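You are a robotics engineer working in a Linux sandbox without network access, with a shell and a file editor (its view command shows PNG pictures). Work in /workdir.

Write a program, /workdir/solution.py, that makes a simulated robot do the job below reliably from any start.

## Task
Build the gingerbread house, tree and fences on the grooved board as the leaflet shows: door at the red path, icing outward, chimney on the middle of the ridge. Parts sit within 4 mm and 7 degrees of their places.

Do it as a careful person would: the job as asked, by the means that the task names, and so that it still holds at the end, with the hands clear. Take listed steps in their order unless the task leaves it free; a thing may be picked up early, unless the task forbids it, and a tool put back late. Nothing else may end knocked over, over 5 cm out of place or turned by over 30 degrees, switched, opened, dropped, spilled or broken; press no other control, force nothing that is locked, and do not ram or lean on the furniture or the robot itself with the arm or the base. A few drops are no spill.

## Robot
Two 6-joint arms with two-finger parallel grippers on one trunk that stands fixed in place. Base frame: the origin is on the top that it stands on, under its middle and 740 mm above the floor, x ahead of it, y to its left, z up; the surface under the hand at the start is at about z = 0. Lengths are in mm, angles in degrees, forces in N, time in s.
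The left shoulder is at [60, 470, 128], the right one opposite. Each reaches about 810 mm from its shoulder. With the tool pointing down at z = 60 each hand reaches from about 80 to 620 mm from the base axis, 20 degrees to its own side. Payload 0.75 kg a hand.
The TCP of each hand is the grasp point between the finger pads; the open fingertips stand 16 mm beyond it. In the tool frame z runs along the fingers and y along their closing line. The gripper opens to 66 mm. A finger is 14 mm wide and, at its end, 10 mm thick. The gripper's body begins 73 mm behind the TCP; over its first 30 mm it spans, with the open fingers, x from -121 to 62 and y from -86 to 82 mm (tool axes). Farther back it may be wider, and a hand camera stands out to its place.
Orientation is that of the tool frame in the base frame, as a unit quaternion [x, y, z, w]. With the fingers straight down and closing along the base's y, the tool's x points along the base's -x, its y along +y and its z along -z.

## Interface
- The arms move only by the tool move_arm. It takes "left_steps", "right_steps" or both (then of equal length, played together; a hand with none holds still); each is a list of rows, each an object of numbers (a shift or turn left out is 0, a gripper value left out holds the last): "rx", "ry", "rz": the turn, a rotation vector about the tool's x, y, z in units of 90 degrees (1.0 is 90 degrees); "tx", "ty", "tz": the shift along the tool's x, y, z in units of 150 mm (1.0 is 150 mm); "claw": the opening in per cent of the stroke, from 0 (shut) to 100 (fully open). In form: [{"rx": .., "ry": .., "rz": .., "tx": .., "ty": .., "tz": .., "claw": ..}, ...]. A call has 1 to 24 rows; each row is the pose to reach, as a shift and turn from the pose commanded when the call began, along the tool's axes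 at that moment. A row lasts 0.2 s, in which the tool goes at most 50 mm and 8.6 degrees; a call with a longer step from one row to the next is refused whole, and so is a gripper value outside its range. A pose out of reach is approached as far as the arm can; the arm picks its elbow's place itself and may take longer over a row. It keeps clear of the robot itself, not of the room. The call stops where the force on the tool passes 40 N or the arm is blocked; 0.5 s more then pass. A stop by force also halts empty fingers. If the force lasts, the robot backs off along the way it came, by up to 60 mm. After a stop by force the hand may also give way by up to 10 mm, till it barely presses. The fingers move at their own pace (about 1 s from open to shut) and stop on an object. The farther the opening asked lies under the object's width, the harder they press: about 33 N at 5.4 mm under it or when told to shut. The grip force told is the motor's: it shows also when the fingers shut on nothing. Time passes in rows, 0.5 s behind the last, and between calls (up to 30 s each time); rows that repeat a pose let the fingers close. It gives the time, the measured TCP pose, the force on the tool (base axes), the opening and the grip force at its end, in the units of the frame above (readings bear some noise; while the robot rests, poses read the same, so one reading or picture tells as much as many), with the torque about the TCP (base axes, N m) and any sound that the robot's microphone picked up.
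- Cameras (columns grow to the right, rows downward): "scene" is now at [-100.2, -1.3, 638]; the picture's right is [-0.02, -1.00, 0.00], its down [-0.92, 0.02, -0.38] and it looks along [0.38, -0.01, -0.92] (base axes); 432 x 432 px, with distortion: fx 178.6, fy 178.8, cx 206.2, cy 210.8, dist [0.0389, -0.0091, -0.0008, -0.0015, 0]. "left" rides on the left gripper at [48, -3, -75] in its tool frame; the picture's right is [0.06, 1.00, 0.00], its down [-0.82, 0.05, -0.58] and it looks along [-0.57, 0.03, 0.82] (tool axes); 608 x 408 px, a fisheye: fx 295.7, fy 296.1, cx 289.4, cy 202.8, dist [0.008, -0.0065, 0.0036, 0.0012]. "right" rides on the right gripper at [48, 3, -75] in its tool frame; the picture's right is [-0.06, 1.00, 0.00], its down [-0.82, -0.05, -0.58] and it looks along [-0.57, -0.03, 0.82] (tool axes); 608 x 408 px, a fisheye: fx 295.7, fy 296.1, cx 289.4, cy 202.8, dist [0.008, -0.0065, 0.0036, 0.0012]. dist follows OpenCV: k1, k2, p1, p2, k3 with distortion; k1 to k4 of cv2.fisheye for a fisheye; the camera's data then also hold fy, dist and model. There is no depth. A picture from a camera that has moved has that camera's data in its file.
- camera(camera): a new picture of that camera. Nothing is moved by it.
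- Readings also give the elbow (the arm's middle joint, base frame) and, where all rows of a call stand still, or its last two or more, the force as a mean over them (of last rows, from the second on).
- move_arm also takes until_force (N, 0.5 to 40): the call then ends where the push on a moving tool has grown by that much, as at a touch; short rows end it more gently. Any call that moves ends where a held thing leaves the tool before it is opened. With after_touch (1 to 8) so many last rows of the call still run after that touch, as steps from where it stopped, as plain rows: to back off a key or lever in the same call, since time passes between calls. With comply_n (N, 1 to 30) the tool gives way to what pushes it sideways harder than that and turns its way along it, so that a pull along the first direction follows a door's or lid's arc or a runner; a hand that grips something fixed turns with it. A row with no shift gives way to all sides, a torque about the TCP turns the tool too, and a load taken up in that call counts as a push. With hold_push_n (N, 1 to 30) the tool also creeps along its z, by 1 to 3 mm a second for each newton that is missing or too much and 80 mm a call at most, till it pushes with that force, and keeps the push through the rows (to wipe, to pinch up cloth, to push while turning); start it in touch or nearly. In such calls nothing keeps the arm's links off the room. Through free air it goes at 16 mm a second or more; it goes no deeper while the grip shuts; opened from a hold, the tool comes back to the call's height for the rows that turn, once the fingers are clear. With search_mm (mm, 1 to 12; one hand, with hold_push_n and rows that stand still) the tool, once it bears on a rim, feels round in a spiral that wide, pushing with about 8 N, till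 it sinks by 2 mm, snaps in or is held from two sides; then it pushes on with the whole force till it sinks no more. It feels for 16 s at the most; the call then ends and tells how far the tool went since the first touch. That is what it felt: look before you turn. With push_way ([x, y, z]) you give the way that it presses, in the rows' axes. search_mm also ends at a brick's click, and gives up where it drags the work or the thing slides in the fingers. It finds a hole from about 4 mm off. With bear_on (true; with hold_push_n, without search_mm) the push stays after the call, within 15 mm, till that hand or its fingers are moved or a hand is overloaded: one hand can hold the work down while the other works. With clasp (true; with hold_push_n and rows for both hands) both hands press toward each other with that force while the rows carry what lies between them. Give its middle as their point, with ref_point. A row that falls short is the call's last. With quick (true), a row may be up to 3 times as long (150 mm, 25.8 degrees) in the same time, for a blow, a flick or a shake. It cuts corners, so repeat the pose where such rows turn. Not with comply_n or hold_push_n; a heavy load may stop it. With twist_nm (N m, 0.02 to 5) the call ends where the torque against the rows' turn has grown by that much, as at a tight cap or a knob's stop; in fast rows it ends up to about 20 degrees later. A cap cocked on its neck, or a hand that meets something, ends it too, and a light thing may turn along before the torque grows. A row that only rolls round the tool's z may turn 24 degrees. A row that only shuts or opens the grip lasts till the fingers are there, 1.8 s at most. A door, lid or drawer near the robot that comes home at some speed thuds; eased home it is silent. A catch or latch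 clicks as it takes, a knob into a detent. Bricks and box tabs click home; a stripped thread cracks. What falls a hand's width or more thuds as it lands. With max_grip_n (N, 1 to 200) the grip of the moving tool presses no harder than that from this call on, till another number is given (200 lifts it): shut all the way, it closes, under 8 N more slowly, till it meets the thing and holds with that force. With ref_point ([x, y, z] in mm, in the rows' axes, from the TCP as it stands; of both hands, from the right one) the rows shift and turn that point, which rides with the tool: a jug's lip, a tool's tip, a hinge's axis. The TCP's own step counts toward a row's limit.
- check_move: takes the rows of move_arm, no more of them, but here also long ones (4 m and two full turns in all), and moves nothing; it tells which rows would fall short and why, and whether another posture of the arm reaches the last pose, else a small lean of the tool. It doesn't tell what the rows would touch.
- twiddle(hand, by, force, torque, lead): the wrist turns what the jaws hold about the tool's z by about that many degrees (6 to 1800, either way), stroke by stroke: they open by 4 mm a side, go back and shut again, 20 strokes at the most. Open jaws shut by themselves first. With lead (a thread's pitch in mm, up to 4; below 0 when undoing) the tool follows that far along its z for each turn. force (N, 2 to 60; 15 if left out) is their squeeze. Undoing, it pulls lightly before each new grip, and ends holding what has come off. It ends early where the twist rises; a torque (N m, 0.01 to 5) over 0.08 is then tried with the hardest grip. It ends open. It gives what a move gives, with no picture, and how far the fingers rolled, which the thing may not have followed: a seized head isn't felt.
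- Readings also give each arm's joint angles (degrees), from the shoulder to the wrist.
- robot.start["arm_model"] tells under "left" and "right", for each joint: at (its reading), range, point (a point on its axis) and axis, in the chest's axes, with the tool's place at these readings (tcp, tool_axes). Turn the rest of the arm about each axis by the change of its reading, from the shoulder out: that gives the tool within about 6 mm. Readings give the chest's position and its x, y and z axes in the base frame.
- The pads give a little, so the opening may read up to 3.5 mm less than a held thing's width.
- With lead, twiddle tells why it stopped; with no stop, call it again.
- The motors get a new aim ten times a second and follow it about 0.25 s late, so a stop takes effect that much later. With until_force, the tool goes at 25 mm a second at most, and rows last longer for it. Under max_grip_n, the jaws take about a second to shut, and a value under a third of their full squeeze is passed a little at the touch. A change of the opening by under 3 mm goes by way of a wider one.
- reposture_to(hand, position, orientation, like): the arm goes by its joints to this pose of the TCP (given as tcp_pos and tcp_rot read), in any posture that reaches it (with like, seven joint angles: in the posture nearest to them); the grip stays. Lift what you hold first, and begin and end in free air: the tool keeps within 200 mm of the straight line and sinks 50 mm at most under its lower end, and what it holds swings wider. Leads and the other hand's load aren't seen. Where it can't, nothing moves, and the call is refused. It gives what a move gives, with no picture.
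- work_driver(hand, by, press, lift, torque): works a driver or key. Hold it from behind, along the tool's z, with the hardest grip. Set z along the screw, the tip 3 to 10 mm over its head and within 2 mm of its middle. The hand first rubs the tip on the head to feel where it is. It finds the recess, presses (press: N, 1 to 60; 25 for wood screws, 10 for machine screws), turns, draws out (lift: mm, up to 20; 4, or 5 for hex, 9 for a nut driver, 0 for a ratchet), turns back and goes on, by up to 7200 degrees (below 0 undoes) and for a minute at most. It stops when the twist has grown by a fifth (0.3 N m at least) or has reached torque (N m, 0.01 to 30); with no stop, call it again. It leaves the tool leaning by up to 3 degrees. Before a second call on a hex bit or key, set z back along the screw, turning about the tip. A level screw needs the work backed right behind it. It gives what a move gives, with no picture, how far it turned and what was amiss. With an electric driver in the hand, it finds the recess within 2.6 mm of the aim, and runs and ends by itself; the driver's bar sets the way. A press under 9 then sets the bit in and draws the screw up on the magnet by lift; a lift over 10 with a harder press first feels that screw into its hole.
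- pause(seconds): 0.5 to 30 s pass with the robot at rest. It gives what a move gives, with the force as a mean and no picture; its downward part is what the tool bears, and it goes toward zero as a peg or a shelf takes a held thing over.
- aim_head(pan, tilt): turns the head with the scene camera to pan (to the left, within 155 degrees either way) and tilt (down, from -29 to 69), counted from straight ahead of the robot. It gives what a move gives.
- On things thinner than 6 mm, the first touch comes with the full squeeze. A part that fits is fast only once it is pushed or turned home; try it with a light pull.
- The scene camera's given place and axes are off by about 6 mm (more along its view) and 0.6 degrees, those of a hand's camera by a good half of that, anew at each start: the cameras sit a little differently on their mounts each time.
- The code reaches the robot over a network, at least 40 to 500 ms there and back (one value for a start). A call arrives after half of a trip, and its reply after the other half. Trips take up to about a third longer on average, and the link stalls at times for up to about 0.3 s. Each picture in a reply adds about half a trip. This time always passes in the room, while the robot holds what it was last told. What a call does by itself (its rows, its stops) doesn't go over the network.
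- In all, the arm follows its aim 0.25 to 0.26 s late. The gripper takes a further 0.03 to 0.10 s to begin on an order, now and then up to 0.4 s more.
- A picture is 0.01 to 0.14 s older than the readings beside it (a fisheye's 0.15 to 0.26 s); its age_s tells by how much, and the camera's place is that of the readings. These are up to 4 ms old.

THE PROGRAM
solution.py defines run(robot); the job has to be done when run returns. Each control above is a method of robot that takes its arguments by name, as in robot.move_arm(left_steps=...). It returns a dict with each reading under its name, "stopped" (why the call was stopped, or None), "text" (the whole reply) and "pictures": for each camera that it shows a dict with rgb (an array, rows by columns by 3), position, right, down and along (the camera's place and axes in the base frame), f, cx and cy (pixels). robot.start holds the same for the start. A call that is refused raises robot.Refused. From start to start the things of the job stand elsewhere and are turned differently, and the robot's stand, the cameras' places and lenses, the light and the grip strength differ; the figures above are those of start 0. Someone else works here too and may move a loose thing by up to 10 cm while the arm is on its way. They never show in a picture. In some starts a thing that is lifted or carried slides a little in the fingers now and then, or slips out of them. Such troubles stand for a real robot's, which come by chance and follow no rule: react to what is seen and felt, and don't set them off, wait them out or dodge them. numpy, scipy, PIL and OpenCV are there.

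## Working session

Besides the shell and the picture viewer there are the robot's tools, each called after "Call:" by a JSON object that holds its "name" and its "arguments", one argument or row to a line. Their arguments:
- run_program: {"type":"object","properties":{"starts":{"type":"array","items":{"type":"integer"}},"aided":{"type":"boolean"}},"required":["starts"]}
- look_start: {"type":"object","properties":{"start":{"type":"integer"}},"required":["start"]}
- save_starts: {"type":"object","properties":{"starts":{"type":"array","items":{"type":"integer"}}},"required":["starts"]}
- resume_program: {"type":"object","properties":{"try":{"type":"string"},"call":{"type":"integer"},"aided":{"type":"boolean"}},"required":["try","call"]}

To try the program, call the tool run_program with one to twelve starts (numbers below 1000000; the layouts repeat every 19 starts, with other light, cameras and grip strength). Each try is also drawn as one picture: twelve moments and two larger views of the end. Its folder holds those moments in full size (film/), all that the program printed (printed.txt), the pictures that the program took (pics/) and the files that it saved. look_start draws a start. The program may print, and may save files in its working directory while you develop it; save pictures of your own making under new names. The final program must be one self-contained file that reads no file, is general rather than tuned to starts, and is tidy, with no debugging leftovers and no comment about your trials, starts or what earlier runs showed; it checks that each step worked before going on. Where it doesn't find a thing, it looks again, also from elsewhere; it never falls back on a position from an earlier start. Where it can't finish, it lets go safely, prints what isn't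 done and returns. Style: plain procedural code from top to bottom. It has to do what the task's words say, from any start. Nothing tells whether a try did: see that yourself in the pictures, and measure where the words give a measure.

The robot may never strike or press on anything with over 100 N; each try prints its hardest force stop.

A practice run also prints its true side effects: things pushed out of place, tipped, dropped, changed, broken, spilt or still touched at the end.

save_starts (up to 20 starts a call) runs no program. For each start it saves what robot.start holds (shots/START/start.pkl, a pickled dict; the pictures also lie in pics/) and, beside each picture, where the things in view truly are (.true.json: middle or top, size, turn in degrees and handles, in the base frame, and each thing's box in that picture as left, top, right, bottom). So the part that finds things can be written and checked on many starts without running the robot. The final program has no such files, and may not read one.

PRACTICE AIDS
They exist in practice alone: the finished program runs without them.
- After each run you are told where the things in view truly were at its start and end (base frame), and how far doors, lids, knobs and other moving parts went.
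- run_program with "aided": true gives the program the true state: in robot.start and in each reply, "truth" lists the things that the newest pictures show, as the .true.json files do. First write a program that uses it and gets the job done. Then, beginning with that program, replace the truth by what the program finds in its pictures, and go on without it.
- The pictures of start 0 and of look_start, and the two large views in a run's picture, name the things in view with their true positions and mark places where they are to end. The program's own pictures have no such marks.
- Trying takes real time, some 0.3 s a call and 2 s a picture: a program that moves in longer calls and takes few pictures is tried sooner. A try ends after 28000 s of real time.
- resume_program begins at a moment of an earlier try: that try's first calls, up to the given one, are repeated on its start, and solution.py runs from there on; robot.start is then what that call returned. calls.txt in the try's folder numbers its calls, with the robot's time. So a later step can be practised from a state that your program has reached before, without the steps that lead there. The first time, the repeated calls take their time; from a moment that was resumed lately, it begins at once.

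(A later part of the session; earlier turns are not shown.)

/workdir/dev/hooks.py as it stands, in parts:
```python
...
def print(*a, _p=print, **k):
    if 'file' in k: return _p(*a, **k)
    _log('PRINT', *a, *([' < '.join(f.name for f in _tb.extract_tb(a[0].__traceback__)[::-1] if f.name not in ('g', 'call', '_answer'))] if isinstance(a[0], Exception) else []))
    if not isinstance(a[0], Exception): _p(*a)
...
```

```bash
cd /workdir; cat src/c_vision.py
```

```text
# ---------------------------------------------------------------- fitting models to pictures

FAR = 1e4
DARK = np.log(32)  # an edge whose inner side is darker need not show


def ramp(x, low, high):
    return np.clip((x - low) / (high - low), 0, 1)


def colour_ratios(rgb):
    logs = np.log(cv2.GaussianBlur(rgb, (0, 0), 0.6) + 6)
    return logs[..., 0] - logs[..., 1], logs[..., 1] - logs[..., 2]


def colour_cast(pic):
    """The tint of a camera, taken from the bright and nearly grey pixels."""
    rgb = pic["rgb"].astype(np.float32)
    a, b = colour_ratios(rgb)
    grey = (rgb.mean(2) > np.percentile(rgb.mean(2), 75)) & (abs(a) < 0.25) & (abs(b) < 0.25)
    return np.median(a[grey]), np.median(b[grey])


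def lens_range(pic):
    """How far each pixel sees: nowhere in the dark corners of a fisheye's picture."""
    v, u = np.ogrid[:len(pic["rgb"]), :len(pic["rgb"][0])]
    dark = (np.hypot(u - pic["cx"], v - pic["cy"]) > 1.1 * pic["f"]) & (pic["model"] == "fisheye")
    return np.where(dark, 0, FAR).astype(np.float32)


def make_view(pic, tint):
    """A picture with, for each colour of the models, a map of how well each pixel fits it."""
    rgb = pic["rgb"].astype(np.float32)
    a, b = colour_ratios(rgb)
    a, b = a - tint[0], b - tint[1]
    value = rgb.mean(2)
    warm, off = 0.64 * a + 0.77 * b, 0.77 * a - 0.64 * b
    brown = ramp(-abs(off + 0.03), -0.28, -0.18) * ramp(value, 14, 22)
    grey = ramp(-np.hypot(a, b), -0.26, -0.16)
    maps = dict(ginger=brown * ramp(warm, 0.55, 0.67), wood=brown * ramp(warm, 0.17, 0.3) * ramp(-warm, -0.67, -0.55),
                green=ramp(-a, 0.25, 0.42) * ramp(b + 0.45 * a, 0.07, 0.16) * ramp(value, 14, 22),
                red=ramp(off, 0.28, 0.45) * ramp(a, 0.4, 0.55), grey=grey, light=np.log(value + 6))
    return dict(pic=pic, rgb=rgb, maps=maps, range=lens_range(pic))


def hide_boxes(view, boxes, to_camera, margin):
    """Cuts the pixels' range short where parts of an arm stand in the way."""
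    cover = np.full_like(view["range"], FAR)
    clouds = [apply(to_camera, ((box[:, None] + box[None]) / 2).reshape(-1, 3)) for box in boxes]
    for X in sorted(clouds, key=lambda X: -length(X).min()):
        if X[:, 2].max() > 0:
            outline = cv2.convexHull(project(view["pic"], X[X[:, 2] > 0]).round().astype(np.int32))
            cv2.fillConvexPoly(cover, outline, max(length(X).min() - 6, 0))
    brush = cv2.getStructuringElement(cv2.MORPH_ELLIPSE, (2 * margin + 1,) * 2)
    view["range"] = np.minimum(view["range"], cv2.erode(cover, brush))


def in_sight(view, uv, distance, border=6):
    rows, columns = view["range"].shape
    u, v = uv[..., 0].round().astype(int), uv[..., 1].round().astype(int)
    within = (u >= border) & (u < columns - border) & (v >= border) & (v < rows - border)
    return within & (view["range"][v.clip(0, rows - 1), u.clip(0, columns - 1)] > distance)


def lookup(image, uv):
    return cv2.remap(image, uv[..., 0].astype(np.float32), uv[..., 1].astype(np.float32), cv2.INTER_LINEAR,
                     borderMode=cv2.BORDER_REPLICATE)


def visible_edges(view, camera, shape, T, things):
    """The edge samples of one thing that should show in a view, with their pixels and outward normals."""
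    pic, edges, to_camera = view["pic"], shape["edges"], inv(camera) @ T
    sight = unit(inv(to_camera)[:3, 3] - edges[:, :3])
    face, side, kind = (sight * edges[:, 6:9]).sum(1), (sight * edges[:, 9:12]).sum(1), edges[:, 12].astype(int)
    flat = kind >= KINDS.index("red")
    top_rim = (kind == KINDS.index("white")) & (edges[:, 8] > 0.9) & ((side < 0) | (side > 0.2))
    marks = flat & (kind != KINDS.index("white"))
    chosen = np.where(flat, (face > 0.15) & (top_rim | marks), face * side < 0)
    edges, kind, flat = edges[chosen], kind[chosen], flat[chosen]
    X = apply(to_camera, edges[:, :3])
    uv = project(pic, X)
    way = project(pic, apply(to_camera, edges[:, :3] + edges[:, 3:6])) - uv
    normal = unit(way[:, ::-1] * (1, -1))
    outward = edges[:, 9:12] + edges[:, 6:9] * ~flat[:, None]
    outward[flat, 2] = 0
    normal *= np.sign(((project(pic, apply(to_camera, edges[:, :3] + 0.2 * outward)) - uv) * normal).sum(1))[:, None]
    ok = (X[:, 2] > 10) & in_sight(view, uv, length(X)) & (length(way) * length(X) > 90)
    edges, kind, flat, X, uv, normal = (v[ok] for v in (edges, kind, flat, X, uv, normal))
    probes = np.vstack([pixel_rays(pic, uv + normal * s) for s in (-2.5, -0.7, 1, 3.5)]) @ camera[:3, :3].T
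    depth, colour = (v.reshape(4, -1) for v in first_hits(things, camera[:3, 3], probes))
    distance = length(X)
    bare = (colour[:2] == KINDS.index("white")).all(0) & np.isin(colour[2:], (-1, KINDS.index("white"))).all(0)
    beyond = np.where(colour[2:] == KINDS.index("iced"), KINDS.index("ginger"), colour[2:])
    alone = (colour[:2] == kind).all(0) & (beyond != kind).all(0) & (depth[1:] > distance - 6).all(0)
    ok = np.where(flat, bare | ((kind == KINDS.index("white")) & (colour[:2] == kind).all(0)
                                & (depth[2:] > distance).all(0)), alone)
    return dict(P=edges[ok, :3], kind=kind[ok], uv=uv[ok], normal=normal[ok], distance=distance[ok])


def find_edges(view, seen, reach):
    """Searches along each sample's normal; gives the offsets in pixels, NaN where no such edge is near."""
    steps = np.arange(-reach - 3, reach + 3.1, 0.5)
    uv = seen["uv"][:, None] + seen["normal"][:, None] * steps[:, None]
    maps, kind = view["maps"], seen["kind"]
    score = np.zeros((len(uv), len(steps) - 12))
    for k in np.unique(kind):
        m, name = kind == k, KINDS[k]
        if name in maps:
            fit = lookup(maps[name], uv[m])
            score[m] = (fit[:, 1:-11] + fit[:, 4:-8] - fit[:, 8:-4] - fit[:, 11:-1]) / 2
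        else:
            light, grey = lookup(maps["light"], uv[m]), lookup(maps["grey"], uv[m])
            drop = light[:, 4:-8] - light[:, 8:-4]
            if name in ("white", "icing"):
                score[m] = np.minimum(drop, 0.5) * 5 * grey[:, 1:-11] * ramp(light[:, 2:-10], 4.3, 4.6)
            elif name == "groove" or reach < 2:
                score[m] = drop * 3 * grey[:, 1:-11] * grey[:, 11:-1]
    clear = in_sight(view, uv, seen["distance"][:, None], 2)
    score *= clear[:, 1:-11] & clear[:, 11:-1]
    best = (score * (1 - 0.4 * (steps[6:-6] / reach) ** 2)).argmax(1)
    found = score[np.arange(len(uv)), best] > 0.45
    fine = np.arange(-2.5, 2.6, 0.25)
    uv = seen["uv"][:, None] + seen["normal"][:, None] * (steps[best + 6][:, None] + fine)[..., None]
    colours = np.stack([map_coordinates(view["rgb"][..., c], [uv[..., 1], uv[..., 0]], order=1) for c in range(3)], -1)
    contrast = colours[:, 0] - colours[:, -1]
    profile = (colours * unit(contrast)[:, None]).sum(2)
    slope = profile[:, :-4] - profile[:, 4:]
    weight = np.maximum(slope - 0.6 * slope.max(1, keepdims=True), 0)
    offset = steps[best + 6] + (weight * fine[2:-2]).sum(1) / (weight.sum(1) + 1e-9)
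    found &= (np.linalg.norm(contrast, axis=1) > 10) & (abs(offset) < reach + 0.3)
    return np.where(found, offset, np.nan)


def node(T, parent=None, shape=None, sigma=None):
    """A pose relative to its parent; sigma tells how far it may be off along and about its own axes."""
    return dict(T=T, parent=parent, shape=shape, sigma=sigma)


def placed_at(nodes, name):
    n = nodes[name]
    return n["T"] if n["parent"] is None else placed_at(nodes, n["parent"]) @ n["T"]


def lineage(nodes, name):
    return [] if name is None else [name] + lineage(nodes, nodes[name]["parent"])


def solids(nodes):
    return [(n["shape"], placed_at(nodes, name)) for name, n in nodes.items() if n["shape"]]


def link_slopes(nodes, free, points, ways, name, other):
    """How far points of one node move along `ways`, against another node, when the free poses change."""
    J = np.zeros((len(points), 6 * len(free)))
    for sign, start in ((1, name), (-1, other)):
        for link in set(lineage(nodes, start)) & set(free):
            T, i = placed_at(nodes, link), 6 * free.index(link)
            J[:, i:i + 6] += sign * np.c_[ways @ T[:3, :3], np.radians(cross(points - T[:3, 3], ways) @ T[:3, :3])]
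    return J


def edge_slopes(nodes, free, view, camera, name, seen):
    """Pixels of edge samples, and how far they move along their normals when the free poses change."""
    C, points = placed_at(nodes, camera), apply(placed_at(nodes, name), seen["P"])
    X = apply(inv(C), points)
    uv = project(view["pic"], X)
    ways = np.stack([((project(view["pic"], X + 0.05 * e) - uv) * seen["normal"]).sum(1) for e in np.eye(3)], 1)
    return uv, link_slopes(nodes, free, points, ways @ C[:3, :3].T / 0.05, name, camera)


def loose_links(nodes, names):
    """The nodes that may move under the named ones, and the weights of their present poses."""
    free = sorted({link for name in names for link in lineage(nodes, name) if nodes[link]["sigma"] is not None})
    return free, np.concatenate([1 / np.array(nodes[name]["sigma"], float) ** 2 for name in free])


def fit(given, views, tracked, reaches):
    """A copy of the nodes, moved till the tracked things' edges lie on those in the views ({camera node: view}).

    Each tracked node is also told how many of its samples should show and how many do.
    """
    nodes = {name: dict(n) for name, n in given.items()}
    free, stiffness = loose_links(nodes, [*tracked, *views])
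    for reach in reaches:
        things, matches = solids(nodes), []
        for name in tracked:
            nodes[name].update(shown=0, matched=0)
            for camera, view in views.items():
                seen = visible_edges(view, placed_at(nodes, camera), nodes[name]["shape"], placed_at(nodes, name), things)
                if len(seen["P"]):
                    offset = find_edges(view, seen, reach)
                    lit = lookup(view["maps"]["light"], (seen["uv"] - 1.5 * seen["normal"])[None])[0] > DARK
                    faint = (seen["kind"] == KINDS.index("icing")) | ~lit
                    nodes[name]["shown"] += ((seen["kind"] != KINDS.index("chamfer")) & ~(faint & np.isnan(offset))).sum()
                    seen["target"] = seen["uv"] + seen["normal"] * offset[:, None]
                    seen = {key: value[np.isfinite(offset)] for key, value in seen.items()}
                    matches.append((view, camera, name, seen))
        for scale in np.geomspace(reach, max(0.5, reach / 5), 4):
            data = np.zeros((len(stiffness),) * 2)
            pull = -stiffness * np.concatenate([untwist(inv(given[name]["T"]) @ nodes[name]["T"]) for name in free])
            for view, camera, name, seen in matches:
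                uv, J = edge_slopes(nodes, free, view, camera, name, seen)
                seen["miss"] = ((seen["target"] - uv) * seen["normal"]).sum(1)
                weight = 1 / (1 + (seen["miss"] / scale) ** 2) ** 2 / max(1, scale) ** 2
                data += (J * weight[:, None]).T @ J
                pull += J.T @ (weight * seen["miss"])
            for name, step in zip(free, np.linalg.solve(data + np.diag(stiffness), pull).reshape(-1, 6)):
                nodes[name]["T"] = nodes[name]["T"] @ twist(step)
    for _, _, name, seen in matches:
        nodes[name]["matched"] += ((abs(seen["miss"]) < 1) & (seen["kind"] != KINDS.index("chamfer"))).sum()
    for i, name in enumerate(free):
        nodes[name]["information"] = data[6 * i:6 * i + 6, 6 * i:6 * i + 6]
    return nodes


def foreseen_error(nodes, view, camera, tracked, other):
    """By how many mm the first tracked thing's place against another node would be in doubt after such a view."""
    free, stiffness = loose_links(nodes, [*tracked, camera])
    data, things, count = np.diag(stiffness), solids(nodes), []
    for name in tracked:
        seen = visible_edges(view, placed_at(nodes, camera), nodes[name]["shape"], placed_at(nodes, name), things)
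        J = edge_slopes(nodes, free, view, camera, name, seen)[1]
        data += J.T @ J
        count.append(len(J))
    points = np.repeat(apply(placed_at(nodes, tracked[0]), corners(nodes[tracked[0]]["shape"]["box"])), 3, 0)
    J = link_slopes(nodes, free, points, np.tile(np.eye(3), (8, 1)), tracked[0], other)
    return np.sqrt(np.trace(J @ np.linalg.solve(data, J.T)) / 8) + 15 / (count[0] + 1)


# ---------------------------------------------------------------- searching for things by their colours

TABLE = np.array([(40, -600, -1), (720, 600, 300)], float)


def table_points(eye, rays, z=0.0):
    return eye + rays * ((z - eye[2]) / np.minimum(rays[:, 2], -1e-3))[:, None]


def hunt_leaflet(view, camera):
    """The pose at which the leaflet's pictures lie on dark spots with blank paper beside them, and how well they do."""
    light = cv2.GaussianBlur(view["maps"]["light"], (0, 0), 1.5)
    points = apply(PAGE, np.insert(PICTURES[:, None] + [(0, 0), (-52, 8), (52, 8)], 2, 0, 2))

    def best_of(*ranges):
        tries = np.array(list(itertools.product(*ranges)))
        X = np.einsum("nij,pkj->npki", Rotation.from_euler("z", tries[:, 2:], degrees=True).as_matrix(), points)
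        uv = project(view["pic"], apply(inv(camera), X + (tries * (1, 1, 0))[:, None, None]))
        shade = map_coordinates(light, [uv[..., 1], uv[..., 0]], order=0)
        contrast = shade[..., 1:].min(2) - shade[..., 0]
        scores = np.where(in_sight(view, uv, FAR / 2).all(2), np.minimum(contrast, 0.15 + 0.1 * contrast), 0).mean(1)
        return tries[scores.argmax()], scores.max()

    rough = best_of(range(300, 760, 12), range(-600, 600, 12), range(-135, -40, 6))[0]
    (x, y, angle), score = best_of(*(middle + np.arange(-5, 6) * step for middle, step in zip(rough, (2, 2, 1))))
    return shift(x, y) @ turn(z=angle), score


def colour_evidence(view, camera, things, height):
    """For each pixel: its ray, how well it fits each colour, and the depth and fit of what is known to be there."""
    eye, size, fits = camera[:3, 3], view["range"].shape, {k: image.ravel() for k, image in view["maps"].items()}
    uv = np.stack(np.meshgrid(*map(np.arange, size[::-1])), -1).reshape(-1, 2)
    rays = pixel_rays(view["pic"], uv) @ camera[:3, :3].T
    depth, colour = first_hits(things, eye, rays, True)
    usable = (box_distance(TABLE, table_points(eye, rays, 2 * height)) == 0) | (colour >= 0)
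    usable &= (view["range"].ravel() == FAR) & (fits["light"] > 3)
    grey, bright = fits["grey"], ramp(fits["light"] - np.percentile(fits["light"][usable & (colour < 0)], 40), 0.15, 0.3)
    fits.update(cloth=(1 - grey) * (1 - np.max([fits[k] for k in ("ginger", "green", "wood", "red")], 0)),
                ginger=np.maximum(fits["ginger"], 0.6 * fits["wood"]), wood=np.maximum(fits["wood"], 0.7 * fits["ginger"]),
                white=grey * bright, icing=grey * bright, plain=grey * (1 - bright) + 0.2 * (1 - grey))
    fits["iced"] = np.maximum(fits["ginger"], fits["icing"])
    fits = np.array([fits.get(k, fits["plain"]) for k in KINDS]) * usable
    return dict(uv=uv, rays=rays, eye=eye, fits=fits, depth=depth, known=fits[colour, np.arange(len(uv))])


def blobs(view, evidence, kind, height):
    """Middles, at that height, and areas of the patches of a colour that no known thing explains; largest first."""
    places = table_points(evidence["eye"], evidence["rays"], height)
    mask = (evidence["fits"][KINDS.index(kind)] - evidence["known"] > 0.45) & (box_distance(TABLE, places) == 0)
    mask &= length(places - evidence["eye"]) < evidence["depth"] + 40
    mask = cv2.morphologyEx(mask.reshape(view["range"].shape).astype(np.uint8), cv2.MORPH_OPEN, np.ones((2, 2)))
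    count, labels = cv2.connectedComponents(cv2.dilate(mask, np.ones((5, 5))))
    labels, area = (labels * mask).ravel(), (length(places - evidence["eye"]) / view["pic"]["f"]) ** 2
    if view["pic"]["model"] != "fisheye":
        area *= np.cos(np.arctan(length(evidence["uv"] - (view["pic"]["cx"], view["pic"]["cy"])) / view["pic"]["f"])) ** 3
    sizes = np.bincount(labels, area, count)
    return [(np.average(places[labels == i], 0, area[labels == i]), sizes[i]) for i in np.argsort(-sizes) if i]


def hunt(view, camera, pieces, stances, kind, known):
    """Likely poses of a group of (model, pose) pieces on the table, best first, by drawing it over the picture.

    Tried are all turns of each stance, about each unexplained patch of the group's colour `kind`.
    """
    points = np.vstack([apply(T @ pr["at"], corners((pr["low"], pr["high"]))) for shape, T in pieces
                        for pr in shape["prisms"] + shape["paint"] if pr["colour"] == kind])
    middle = (points.min(0) + points.max(0)) / 2
    radius = max(length(apply(T, shape["points"]) - middle).max() for shape, T in pieces)
    least = 0.03 * np.prod(np.sort(np.ptp(points, axis=0))[1:])
    height, eye, found = apply(stances[0], middle)[2], camera[:3, 3], []
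    evidence = colour_evidence(view, camera, known, height)
    for place, area in blobs(view, evidence, kind, height)[:4]:
        near = np.flatnonzero(length(cross(evidence["rays"], place - eye)) < 1.25 * radius + 15)
        near = near[(evidence["uv"][near] % max(1, int((len(near) / 1800) ** 0.5)) == 0).all(1)]

        def pose_of(stance, guess):
            return shift(*guess[:2]) @ turn(z=guess[2]) @ shift(*-apply(stance, middle)[:2]) @ stance

        def gain(stance, guess):
            T = pose_of(stance, guess)
            depth, colour = first_hits([(shape, T @ at) for shape, at in pieces], eye, evidence["rays"][near], True)
            front = depth < evidence["depth"][near]
            weights = np.where(np.isin(colour, (KINDS.index("red"), KINDS.index("green"))), 3, 1) * front
            return (weights * (evidence["fits"][colour, near] - evidence["known"][near])).mean()

        for stance in stances if area > least else ():
            x, y, _ = table_points(eye, unit(place - eye)[None], apply(stance, middle)[2])[0]
            guesses = [np.array([x, y, angle]) for angle in range(0, 360, 15)]
            for guess in sorted(guesses, key=lambda g: -gain(stance, g))[:3]:
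                best, step = gain(stance, guess), np.array([radius / 5, radius / 5, 8])
                while step[2] > 0.9:
                    tries = guess + np.vstack([np.diag(step), -np.diag(step)])
                    gains = [gain(stance, g) for g in tries]
                    if max(gains) > best:
                        best, guess = max(gains), tries[np.argmax(gains)]
                    else:
                        step /= 2
                found.append((best, pose_of(stance, guess)))
    found.sort(key=lambda pair: -pair[0])
    return [(score, T) for i, (score, T) in enumerate(found) if all(max(gap(T, U)) > 8 for _, U in found[:i])]
```

```bash
cd /workdir; cat src/h_looking.py src/e_motion.py
```

```text
# ---------------------------------------------------------------- looking

SCENE = {}
NOWHERE = shift(z=-5000)
ROUGH, STALE = 12, 1  # the doubt in a thing's place, in mm, if it was seen only from afar, or before a trouble
SIGHTINGS = 6
SEARCH_SPOTS = ((450, -380), (400, 0), (420, 350), (250, -300), (220, 250), (550, -130), (550, 170))
NEAR_SEARCH, WIDE_SEARCH = (8, 4, 2, 1.5), (15, 8, 4, 2, 1.5)  # pixels, in each round of a fit


def family(name):
    """A thing and all that stands on it."""
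    return [other for other, n in WORLD.items() if n["shape"] and name in lineage(WORLD, other)]


def company(name, base):
    """A part and the family of the thing that it stands on or goes to."""
    return [name] + [other for other in family(base) if other != name]


def set_down(name, T, sigma=LOOSE_SIGMA):
    """The nodes that make a thing stand loose at T."""
    spot = shift(*T[:2, 3])
    return {name + " spot": node(spot, sigma=sigma), name: node(inv(spot) @ T, name + " spot", WORLD[name]["shape"])}


def take_view(source):
    """A new picture of the scene's camera or a hand's, in which the arms are masked out."""
    own = ARMS.get(source)
    view = make_view(SCENE["robot"].camera(camera=source)["pictures"][source], (own or SCENE)["tint"])
    if own:
        WORLD[source + " eye"] = node(camera_mount(own), source)
    for arm in ARMS.values():
        if arm is own:
            hide_boxes(view, finger_boxes(arm["opening"]), inv(camera_mount(arm)), 7)
        else:
            hide_boxes(view, arm_boxes(arm, arm["q"], arm["opening"]), inv(placed_at(WORLD, source + " eye")), 5)
    return {source + " eye": view}


def likely_places(name, views):
    """Where a loose thing may stand, going by the colours in one picture; best first."""
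    (eye, view), members = *views.items(), family(name)
    if name not in LOOSE:
        raise Trouble(f"the {name} is lost")
    if name == "leaflet":
        return [T for T, score in [hunt_leaflet(view, placed_at(WORLD, eye))] if score > 0.17]
    pieces = [(WORLD[m]["shape"], inv(placed_at(WORLD, name)) @ placed_at(WORLD, m)) for m in members]
    known = solids({**WORLD, **{m: dict(WORLD[m], shape=None) for m in members}})
    found = hunt(view, placed_at(WORLD, eye), pieces, *LOOSE[name], known)
    return [T for gain, T in found if gain > max(0.03, found[0][0] / 2)]


def survey(names):
    """Finds things roughly in a picture of the scene's camera; what it does not show to have moved keeps its pose."""
    for arm in ARMS.values():
        go_to_rest(arm)
    views = take_view("scene")
    for name in names:
        places, middle = likely_places(name, views), WORLD[name]["shape"]["box"].mean(0)
        moved = all(length(apply(T, middle) - apply(placed_at(WORLD, name), middle)) > 20 for T in places[:3])
        if places and (moved or doubt(name) == ROUGH):
            WORLD.update(set_down(name, places[0]))
            WORLD[name + " spot"]["doubt"] = ROUGH


def agrees(nodes, tracked, share):
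    """Whether that share of the edges was found: of a part that is named first, and of the rest."""
    counts = np.array([(nodes[name]["matched"], nodes[name]["shown"]) for name in tracked])
    return all(group[:, 0].sum() + 8 >= share * group[:, 1].sum() for group in np.split(counts, [tracked[0] in PARTS]))


def best_fit(views, tracked, guesses, reaches, least, enough=0.8):
    """Fits from the present poses and, till enough of the edges bear a fit out, from each guess at some of them."""
    def matched(nodes):
        return sum(nodes[name]["matched"] for name in tracked)

    for name, n in WORLD.items():
        if name.endswith(" spot"):
            n["T"] = shift(*n["T"][:2, 3]) @ turn(z=heading(n["T"]))
        n["T"] = n.get("home", n["T"])
    best = fit(WORLD, views, tracked, reaches)
    for guess in guesses:
        if agrees(best, tracked, enough) and matched(best) >= least:
            break
        nodes = fit({**WORLD, **guess}, views, tracked, WIDE_SEARCH)
        best = nodes if matched(nodes) > matched(best) + 6 else best
    if not agrees(best, tracked, 0.6) or matched(best) < least:
        raise Unseen(f"the pictures don't show the {tracked[0]} where it should be")
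    return best


def jiggled(name, steps):
    """Guesses at a node's pose, each off by one of the steps either way."""
    return [{name: dict(WORLD[name], T=WORLD[name]["T"] @ twist(sign * np.array(step)))}
            for step in steps for sign in (1, -1)]


def observe(arms, tracked, rivals=()):
    """Fits things to new pictures of the hands' cameras. The first hand's pose is taken as it is read.

    Rivals are guesses that are as likely as the present poses.
    """
    first = arms[0]
    WORLD[first["hand"]], WORLD[first["other"]]["sigma"] = node(true_tool(first)), HAND_SIGMA
    views = {eye: view for arm in arms for eye, view in take_view(arm["hand"]).items()}
    links = {link for name in tracked for link in lineage(WORLD, name)}
    steps = {first["other"]: STRAYS, "grip": SLIDES, **{thing + " spot": SHOVES for thing in LOOSE}}
    guesses = [guess for link in steps if link in links for guess in jiggled(link, steps[link])]
    WORLD.update(best_fit(views, tracked, rivals or [{}] + guesses, NEAR_SEARCH, 0, np.inf if rivals else 0.8))


def move_to_view(arm, choices):
    """Goes to the first viewpoint that there is a way to; tells whether there was one."""
    for _, _, q in choices[:8]:
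        if find_way(arm, q, 15):
            travel(arm, q, STROKE)
            return True
    return False


def aim_camera(arm, name, cost, margin=35):
    other = ARMS[arm["other"]]
    if not move_to_view(arm, viewpoints(arm, WORLD, [name], "eye", surroundings(arm),
                                        arm_boxes(other, other["q"], other["opening"]), cost, 8, margin)):
        raise Unseen(f"the {arm['hand']} hand finds no place to look at the {name} from")


def refind(arm, name, sigma):
    """Fits a loose thing to a new picture of a hand's camera, searching all of the picture if need be."""
    views = take_view(arm["hand"])

    def guesses():
        yield from (set_down(name, T, sigma) for T in likely_places(name, views)[:5])

    WORLD[arm["hand"]], WORLD[name + " spot"]["sigma"] = node(true_tool(arm)), sigma
    nodes = best_fit(views, family(name), guesses(), WIDE_SEARCH, 25, np.inf if name in PARTS else 0.8)
    nodes[name + " spot"].update(sigma=LOOSE_SIGMA, doubt=0)
    return nodes


def sight_board(arm):
    """Looks at the board from a new posture and corrects both arms' errors by it."""
    seen = np.array([q for q, _, _ in arm["sightings"]] or [arm["q"] + 1000])

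    def cost(postures, stands, cameras):
        novelty = length((postures[:, None] - seen) * (1, 1, 1, 0.7, 1, 0.4)).min(1).clip(None, 150)
        return np.where((stands[:, 1] > 40) & (stands[:, 2] > 200), -novelty / 8 - stands[:, 1] / 12, np.inf)

    aim_camera(arm, "board", cost, 55)
    nodes = refind(arm, "board", UNCALIBRATED_SIGMA)
    board, spot = placed_at(nodes, "board"), nodes["board spot"]
    to_board = np.kron(np.eye(2), nodes["board"]["T"][:3, :3].T)
    doubt = np.linalg.inv(spot["information"] + 1e-3 * np.eye(6)) + np.diag([0.4] * 3 + [0.1] * 3) ** 2
    arm["sightings"].append((arm["q"], inv(placed_at(nodes, arm["hand"] + " eye")) @ board @ shift(z=-20),
                             np.linalg.cholesky(np.linalg.inv(to_board @ doubt @ to_board.T)).T))
    foot, misfit = adjust(list(ARMS.values()), shift(*board[:2, 3]) @ turn(z=heading(board)))
    WORLD.update(set_down("board", foot @ shift(z=20)), **{hand: node(true_tool(a)) for hand, a in ARMS.items()})
    if misfit > 2.5:
        for a in ARMS.values():
            a.update(sightings=[], errors=np.zeros(18))
        raise Trouble("the board was moved while it was being measured")


def calibrate():
    """Learns from views of the board how far the arms and the scene's camera are off their readings."""
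    for arm in ARMS.values():
        while len(arm["sightings"]) < SIGHTINGS:
            sight_board(arm)
        go_to_rest(arm)
    nodes = {**WORLD, "board spot": dict(WORLD["board spot"], sigma=None),
             "scene eye": dict(WORLD["scene eye"], sigma=3 * HAND_SIGMA)}
    nodes = fit(nodes, take_view("scene"), ["board"], (6, 4, 2, 1.5))
    if agrees(nodes, ["board"], 0.55) and nodes["board"]["matched"] > 25:
        WORLD["scene eye"] = node(nodes["scene eye"]["T"])


def free_arm_near(name):
    place = placed_at(WORLD, name)[:3, 3]
    return min(ARMS.values(), key=lambda arm: length(arm["shoulder"] - place) + 1000 * len(held_by(arm["hand"])))


def look_closely(name, height):
    arm, nearest = free_arm_near(name), 250 if doubt(name) == ROUGH else 0

    def cost(postures, stands, cameras):
        return np.where(stands[:, 2] > nearest, abs(postures - arm["q"]).max(1) / 20 + abs(stands[:, 1] - height) / 5, np.inf)

    if not holder():
        go_to_rest(ARMS[arm["other"]])
    aim_camera(arm, name, cost)
    WORLD.update(refind(arm, name, 2 * LOOSE_SIGMA if arm["sightings"] else UNCALIBRATED_SIGMA))


def find(name):
    """Fits a loose thing from near by: where it is believed to be, or else wherever a search of the table shows it."""
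    def places():
        yield placed_at(WORLD, name)
        survey([name])
        yield placed_at(WORLD, name)
        yield from (shift(*spot) @ LOOSE[name][0][0] for spot in SEARCH_SPOTS)

    for T in places():
        if T[2, 3] > -100:
            known = doubt(name) == STALE
            WORLD.update(set_down(name, T))
            WORLD[name + " spot"]["doubt"] = STALE if known else ROUGH
            try:
                look_closely(name, 58)
                if gap(T, placed_at(WORLD, name))[0] > 40 or name in PARTS:
                    look_closely(name, 78)
                return
            except Unseen:
                WORLD.update(set_down(name, NOWHERE))
    raise Unseen(f"the {name} is nowhere to be seen")
# ---------------------------------------------------------------- moving the soft arms

GIVE = np.array([0, 0.118, 0.102, 0.3, 0.3, 0])  # degrees of sag per N m
FRICTION = np.array([0.09, 0.16, 0.03, 0.17, 0.24, 0.11])  # degrees by which a moving joint trails
SCATTER = np.array([0.13, 0.2, 0.25, 0.13, 0.2, 0.17])  # degrees by which it stops off its aim
ROW_KEYS, ROW_UNITS = ("tx", "ty", "tz", "rx", "ry", "rz"), np.array([150, 150, 150, 90, 90, 90])
STROKE = 66.0
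WORLD = {}


def slack(arm, q):
    """How far the commands must lie from the readings to bear the arm, and how much more to move a joint."""
    torques = weight_torques(arm, q)
    return -GIVE * torques, FRICTION + 0.06 * abs(torques)


def take_readings(reply, hands):
    for hand in hands:
        ARMS[hand].update(q=read_joints(ARMS[hand], reply), opening=reply[hand + "_gripper_width"])
        WORLD[hand] = node(true_tool(ARMS[hand]))


def rest_posture(arm):
    return solve(arm, shift(270, arm["side"] * 400, 320) @ DOWN)


def take_control(arm):
    """Moves the hand a little to a stated pose, so that the commanded pose is known."""
    q = arm["q"] + 2 * unit(rest_posture(arm) - arm["q"])
    T = chain(arm, q)[0]
    take_readings(arm["robot"].reposture_to(hand=arm["hand"], position=T[:3, 3].tolist(), like=np.insert(q, 2, 0).tolist(),
                                            orientation=Rotation.from_matrix(T[:3, :3]).as_quat().tolist()), [arm["hand"]])
    arm["command"] = q


def rows_between(arm, a, b):
    """Joint commands that lead from a to b in steps that a row can take."""
    distance, angle = gap(chain(arm, a)[0], chain(arm, b)[0])
    if distance < 46 and angle < 8:
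        return [b]
    return rows_between(arm, a, (a + b) / 2) + rows_between(arm, (a + b) / 2, b)


def send(arm, commands, opening=None):
    """Plays joint commands as rows."""
    steps = [q for a, b in zip([arm["command"], *commands], commands) for q in rows_between(arm, a, b)]
    claw = {} if opening is None else {"claw": float(np.clip(100 * opening / STROKE, 0, 100))}
    arm["shut"] = arm["shut"] if opening is None else opening == 0
    for first in range(0, len(steps), 24):
        back, batch = inv(chain(arm, arm["command"])[0]), steps[first:first + 24]
        rows = [dict(zip(ROW_KEYS, (untwist(back @ chain(arm, q)[0]) / ROW_UNITS).tolist()), **claw) for q in batch]
        reply = arm["robot"].move_arm(**{arm["hand"] + "_steps": rows})
        take_readings(reply, [arm["hand"]])
        arm["command"] = batch[-1]
        if reply["stopped"] or "out of reach" in reply["text"]:
            arm["command"] = arm["q"] + (0 if reply["stopped"] else slack(arm, arm["q"])[0])
            raise Trouble(f"the {arm['hand']} arm was stopped: {reply['stopped'] or 'out of reach'}")


def set_opening(arm, opening):
    send(arm, [arm["command"]], opening)


def follow(arm, path):
    """Leads the readings along joint angles, one for each row, making up for sag and friction."""
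    path = np.vstack([arm["q"], *path])
    ways = np.sign(np.diff(path, axis=0)) * (np.ptp(path, axis=0) > 0.1)
    commands = [q + sag + way * friction for q, way in zip(path[1:], ways) for sag, friction in [slack(arm, q)]]
    send(arm, commands + commands[-1:])


def eased(rows):
    """Shares of a way that would take so many rows at full speed, with a soft start and end."""
    count = int(np.ceil(min(rows + 3, np.sqrt(12 * rows) + (rows > 3) * rows)))
    middles = np.arange(max(count, 2)) + 0.5
    speeds = np.minimum(np.minimum(middles, middles[::-1]), 3)
    return np.cumsum(speeds) / speeds.sum()


def glide(arm, q):
    """Goes to joint angles on a line in joint space."""
    start, poses = arm["q"], [chain(arm, p)[0] for p in np.linspace(arm["q"], q, 5)]
    rows = max(4 * np.max([np.divide(gap(A, B), (38, 7)) for A, B in zip(poses, poses[1:])]), abs(q - start).max() / 8)
    ends = np.linspace(start, q, 2 + int(rows / 19))
    for a, b in zip(ends, ends[1:]):
        follow(arm, [a + (b - a) * u for u in eased(rows / (len(ends) - 1))])


def reach_for(arm, T):
    q = joints_for(arm, T)
    if leeway(q) < 0:
        raise Trouble(f"a pose is out of the {arm['hand']} arm's reach")
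    return q


def slide(arm, T, speed=12):
    """Goes straight to a tool pose, by so many mm a row."""
    start = true_tool(arm)
    way = untwist(inv(start) @ T)
    rows = max(length(way[:3]) / speed, length(way[3:]) / 4)
    follow(arm, [reach_for(arm, start @ twist(way * u)) for u in eased(rows)])


def shoulder_step(arm, q, point, drop):
    """The turn of the shoulder alone that lowers a point of the tool by so much."""
    T, pivots, axes = chain(arm, q)
    return np.eye(6)[1] * drop / -np.radians(cross(axes[1], apply(T, point) - pivots[1])[2])


def step_joints(arm, step):
    """Turns some joints a little, and leaves the others held by their friction."""
    if leeway(arm["q"] + step) < -1:
        raise Trouble(f"a pose is out of the {arm['hand']} arm's reach")
    (sag, friction), way = slack(arm, arm["q"]), np.sign(step)
    strain = arm["command"] - arm["q"] - sag
    pull = np.where(way == 0, strain.clip(-0.7 * friction, 0.7 * friction),
                    way * (way * strain).clip(friction, friction + 0.5))
    send(arm, [arm["q"] + sag + pull + step * u for u in (0.3, 0.75, 1)])


def aim_error(arm, T, points):
    """How points of the tool must shift for it to be at T, and how the joints shift them; both are weighted.

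    An error along the arc on which the shoulder lowers the tool counts less.
    """
    now, pivots, axes = chain(arm, arm["q"] + bend(arm, arm["q"]))
    points = np.vstack([points, (0, 0, -100), (0, 50, -100)])
    at, shares = apply(now, points), np.r_[np.ones(len(points) - 2), 0.15, 0.15][:, None]
    arc = cross(axes[1], at[0] - pivots[1])
    weights = np.array([(1, 0, 0), (0, 1, 0), (*(-arc[:2] / arc[2]).clip(-0.5, 0.5), 0.45)])
    J = np.radians(cross(axes[:, None], at[None] - pivots[:, None])) @ weights * shares
    return ((apply(T, points) - at) @ weights * shares).ravel(), J.reshape(6, -1).T


def nudge(arm, T, points):
    """A small step toward a tool pose, by those joints alone that bring the points nearer than they scatter."""
    error, J = aim_error(arm, T, points)
    choices = []
    for used in itertools.product((0, 1), repeat=6):
        A = J * used
        step = np.linalg.solve(A.T @ A + 0.5 * np.eye(6), A.T @ error)
        choices.append((((error - A @ step) ** 2).sum() + 0.5 * (step ** 2).sum() + ((A * SCATTER) ** 2).sum() / 2, step))
    step_joints(arm, min(choices[1:], key=lambda choice: choice[0])[1])


def rock(arm):
    """Pushes the tool to and fro by the waist and then the wrist, which frees a part that binds."""
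    base = arm["command"]
    send(arm, [base + np.eye(6)[joint] * angle * share for joint, angle in ((0, 1.0), (4, 0.9))
               for share in (1, 1, -1, -1, 0.5, 0)] + [base])


def settle(arm, T, points, tolerance, most=9):
    """Brings points of the tool to where they lie with the tool at T; tells how far off they stay."""
    for tries in range(most, -1, -1):
        error = length(aim_error(arm, T, points)[0].reshape(-1, 3)).max()
        if error < tolerance * (1 if tries > 3 else 1.4) or not tries:
            return error
        if error > 6:
            slide(arm, T)
        else:
            nudge(arm, T, points)
```

```bash
cd /workdir; cat dev/check.py; ls runs | tr '\n' ' '; echo; python3 - <<'E'
import re,glob
for f in sorted(glob.glob('runs/*/log.txt')):
    out=[]
    for l in open(f):
        m=re.search(r'grip\[([^\]]*)\]',l)
        if m and ' OK ' in l:
            v=[float(x) for x in m.group(1).split()]
            if max(abs(v[0]),abs(v[2]))>4.5 or abs(v[4])>5: out.append(l.split(']')[0]+'] '+l.split('|')[0].split()[7]+' '+str(v))
    if out: print(f, *out, sep='\n   ')
E
```

```text
# check.py run...: true end places against the goals, and jumps of things between pictures
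exec(open('/workdir/dev/lib.py').read())
KEY={'door gable':'door','window gable':'window','wall':'side wall','roof':'roof panel','chimney':'chimney','lower tree':'lower','upper tree':'upper','fence':'fence'}
for r in sorted(sum((glob.glob(f'runs/{a}*') for a in sys.argv[1:]),[])):
    try: H=[h for h in pickle.load(open(r+'/truths.pkl','rb')) if h[1]]
    except Exception as e: print(r,'no truths'); continue
    last={}; jumps=[]; fin={}
    for c,tr in H:
        for t in tr:
            n=t['name']; t.setdefault('yaw',0)
            if any(w in n for w in ('board','rack','leaflet','shirt','chimney')):
                if n in last and (length(np.subtract(t['centre'],last[n]['centre']))>2.5 or abs((t['yaw']-last[n]['yaw']+180)%360-180)>2.5) and not ('chimney' in n and max(t['centre'][2],last[n]['centre'][2])>28): jumps.append('%s@%d %s'%(n.split()[-2][:4]+n.split()[-1][:3],c,np.r_[np.subtract(t['centre'],last[n]['centre']),t['yaw']-last[n]['yaw']].astype(int).tolist()))
                last[n]=t
    B=tpose(last['grooved white board']); out=[]
    seen=[t for c,tr in H[-1:] for t in tr]
    for name,(m,rack,at,goal,*_) in PARTS.items():
        G=B@goal; mid=apply(G,MODELS[m]['box'].mean(0))
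        c=[t for t in seen if KEY[m] in t['name']] or [t for c,tr in H[-3:] for t in tr if KEY[m] in t['name']]
        if not c: out.append('?'); continue
        t=min(c,key=lambda t:length(t['centre']-mid)); per=180 if m in('chimney','upper tree','lower tree') else 360
        d=length(t['centre']-mid); a=max(abs((t['yaw']-heading(G)+per/2)%per-per/2),abs(t['tilt']-(51.3 if m=='roof' else 0)))
        out.append('%.1f/%.0f'%(d,a) if d<15 else '-')
    L=open(r+'/log.txt').read().strip().split('\n')
    print(r[5:],L[-1].split(']')[0]+']',' '.join(out),'troubles',sum('PRINT' in l for l in L)-1,*jumps)
002_start0 003_start0 004_start0 005_start0 006_start0 006_start14 007_start1 007_start2 007_start3 007_start4 007_start5 007_start6 008_start0 009_start0 010_start21 010_start25 010_start30 010_start33 010_start36 011_start9 012_start9 013_start13 013_start2 013_start20 013_start22 013_start8 013_start9 014_start22 015_start13 015_start2 015_start20 015_start22 015_start8 015_start9 016_start38 016_start43 016_start46 016_start51 017_start39 017_start41 017_start42 017_start44 017_start45 017_start49 017_start55 017_start62 018_start76 018_start77 018_start80 018_start81 018_start83 018_start84 018_start86 018_start87 018_start89 018_start91 018_start92 018_start93 019_start77 020_start42 020_start45 020_start55 020_start76 020_start81 020_start86 020_start89 020_start92 021_start45 022_start45 023_start45 024_start102 024_start104 024_start105 024_start107 024_start109 024_start110 024_start111 024_start113 
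runs/013_start20/log.txt
   [101 t328 c68] wiga [0.7, -0.1, 0.4, 1.0, -8.6, 0.2]
   [115 t368 c76] wiga [-5.9, 0.8, -5.7, 0.0, 9.1, 0.6]
   [179 t527 c107] fiwa [1.0, -0.1, -1.7, 0.5, 5.4, -0.2]
   [191 t552 c111] fiwa [6.0, -0.2, 1.9, 0.5, -4.3, 0.1]
runs/015_start13/log.txt
   [281 t636 c147] firo [-3.4, 0.3, -0.5, 0.1, 5.8, 0.0]
runs/015_start2/log.txt
   [297 t656 c196] sero [1.4, 0.1, -8.5, -0.2, -0.0, 0.0]
runs/015_start20/log.txt
   [330 t1048 c303] sewa [1.1, 0.1, 0.0, 0.5, -6.8, -0.0]
runs/017_start39/log.txt
   [492 t1298 c469] ch [-0.8, 0.1, 2.6, 0.1, 6.7, 0.1]
runs/017_start41/log.txt
   [73 t322 c151] doga [-4.5, -0.5, 11.7, 0.2, -0.1, -0.6]
   [516 t1113 c331] sewa [1.8, 0.5, 6.8, 0.1, -0.7, 0.3]
runs/017_start45/log.txt
   [134 t472 c198] wiga [3.0, 0.1, 4.7, 0.3, 0.2, -0.0]
runs/024_start104/log.txt
   [310 t713 c165] ch [0.8, 0.1, 3.7, 0.0, 6.4, 0.1]
runs/024_start105/log.txt
   [120 t350 c112] wiga [1.1, -0.0, 4.8, -0.5, 0.2, -0.2]
runs/024_start109/log.txt
   [201 t573 c154] fiwa [-1.2, -0.0, 7.7, 0.5, -0.4, 0.0]
runs/024_start110/log.txt
   [377 t944 c195] uptr [1.0, 0.2, 7.3, 0.0, -0.7, -0.7]
runs/024_start113/log.txt
   [148 t471 c140] fiwa [-2.9, -0.4, 10.2, -0.3, 6.6, 0.6]
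```

```bash
cd /workdir; cat src/d_arms.py
```

```text
# ---------------------------------------------------------------- arms: kinematics and calibration

HANDS = ("left", "right")
JOINTS = [0, 1, 3, 4, 5, 6]
UPPER_ARM, FOREARM, HAND_LENGTH = np.array([59.55, 0, 300]), 300.0, 199.8
JOINT_RANGE = np.array([(-45, -45, 17, -125, 12, -171), (120, 67, 155, 125, 121, 171)], float)
DOWN = turn(y=180)
# How far the readings may be off: joint zeros, joints' give per N m of weight, the camera's mount.
ERROR_SIGMA = np.array([1.5] * 6 + [0.02, 0.1, 0.2, 1.0, 1.0, 0.02] + [2.5] * 3 + [0.4] * 3)
ARMS = {}


def chain(arm, q):
    """The tool's pose at joint angles q, and a point on each joint's axis and its direction."""
    R, p, points, axes = np.eye(3), arm["shoulder"], [], []
    links = ((0, 0, 0), UPPER_ARM, (0, 0, FOREARM * 2 / 3), (0, 0, FOREARM / 3), (0, 0, 100), (0, 0, HAND_LENGTH - 100))
    for axis, angle, link in zip(arm["axes"], np.radians(q), links):
        points.append(p)
        axes.append(R @ axis)
        R = R @ cv2.Rodrigues(axis * angle)[0]
        p = p + R @ link
    return pose(p, R), np.array(points), np.array(axes)


def solve(arm, T):
    """The joint angles for a tool pose, or for many; a pose out of reach gives an elbow out of range."""
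    T, upper, offset = np.asarray(T), np.linalg.norm(UPPER_ARM), np.arctan2(UPPER_ARM[0], UPPER_ARM[2])
    x, y, z = (T[..., :3, 3] - HAND_LENGTH * T[..., :3, 2] - arm["shoulder"]).T
    cosine = (x * x + y * y + z * z - upper ** 2 - FOREARM ** 2) / (2 * upper * FOREARM)
    fold = np.where(cosine < 1, np.arccos(cosine.clip(-1, 1)), -1)
    swing = np.arctan2(y, x)
    lean = np.arctan2(np.hypot(x, y), z) - np.arctan2(FOREARM * np.sin(fold), upper + FOREARM * np.cos(fold))
    M = Rotation.from_euler("ZY", np.stack([swing, lean + fold], -1)).inv().as_matrix() @ T[..., :3, :3]
    wrist = (np.arctan2(M[..., 1, 2], M[..., 0, 2]), np.arccos(M[..., 2, 2].clip(-1, 1)),
             np.arctan2(M[..., 2, 1], -M[..., 2, 0]))
    return np.degrees(np.stack([swing, lean - offset, fold + offset, *wrist], -1)) * arm["axes"].sum(1)


def jacobian(T, points, axes):
    return np.r_[np.radians(cross(axes, T[:3, 3] - points)).T, axes.T]


def weight_torques(arm, q):
    T, points, axes = chain(arm, q)
    middles = np.vstack([(points[1:5] + points[2:6]) / 2, apply(T, (-10, 0, -100))])
    weights = np.outer((0.8, 0.8, 0.4, 0.3, 0.7), (0, 0, -0.00981))
    return np.array([axes[i] @ cross(middles[max(i - 1, 0):] - points[i], weights[max(i - 1, 0):]).sum(0)
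                     for i in range(6)])


def bend(arm, q):
    """By how much the joints truly stand off their readings."""
    return arm["errors"][:6] + arm["errors"][6:12] * weight_torques(arm, q)


def true_tool(arm, q=None):
    q = arm["q"] if q is None else q
    return chain(arm, q + bend(arm, q))[0]


def joints_for(arm, T):
    """The readings at which the tool truly is at T."""
    q = solve(arm, T)
    return q - bend(arm, q - bend(arm, q))


def camera_mount(arm):
    return arm["mount"] @ twist(arm["errors"][12:])


def read_joints(arm, reply):
    """The joint readings, refined by the finer reading of the tool's position."""
    q = np.array(reply[arm["hand"] + "_joint angles"], float)[JOINTS]
    T, points, axes = chain(arm, q)
    J = jacobian(T, points, axes)[:3]
    return q + J.T @ np.linalg.solve(J @ J.T + 9 * np.eye(3), reply[arm["hand"] + "_tcp_pos"] - T[:3, 3])


def leeway(q):
    """By how many degrees joint angles lie within their ranges; the stretched elbow counts less."""
    return np.minimum((q - JOINT_RANGE[0]) * (1, 1, 0.4, 1, 0.5, 1), JOINT_RANGE[1] - q).min(-1)


def make_arm(robot, hand):
    start, side = robot.start, 1 if hand == "left" else -1
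    given, chest = start["arm_model"][hand], frame(start["chest position"], start["chest axes"])
    roll, pitch = (0, 0, -side), (0, 1, 0)
    return dict(robot=robot, hand=hand, side=side, other=HANDS[hand == "left"], errors=np.zeros(18), sightings=[],
                shut=False, shoulder=apply(chest, given["point"][1]),
                axes=np.array([roll, pitch, pitch, roll, pitch, roll], float),
                mount=inv(chest @ frame(given["tcp"], given["tool_axes"])) @ camera_pose(start["pictures"][hand]),
                tint=colour_cast(start["pictures"][hand]), lens=start["pictures"][hand])


def adjust(arms, board):
    """Fits the arms' errors and the board's place to all sightings; gives the board's pose and the misfit."""
    def misses(x):
        T, rows = board @ twist((x[0], x[1], 0, 0, 0, x[2])), [x[:3] / 50]
        for arm, errors in zip(arms, x[3:].reshape(-1, 18)):
            arm["errors"] = errors
            rows.append(errors / ERROR_SIGMA)
            rows += [weight @ untwist(inv(true_tool(arm, q) @ camera_mount(arm) @ seen) @ T)
                     for q, seen, weight in arm["sightings"]]
        return np.concatenate(rows)

    x = least_squares(misses, np.concatenate([np.zeros(3)] + [arm["errors"] for arm in arms]), ftol=1e-3).x
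    return board @ twist((x[0], x[1], 0, 0, 0, x[2])), np.sqrt(np.mean(misses(x) ** 2))
```

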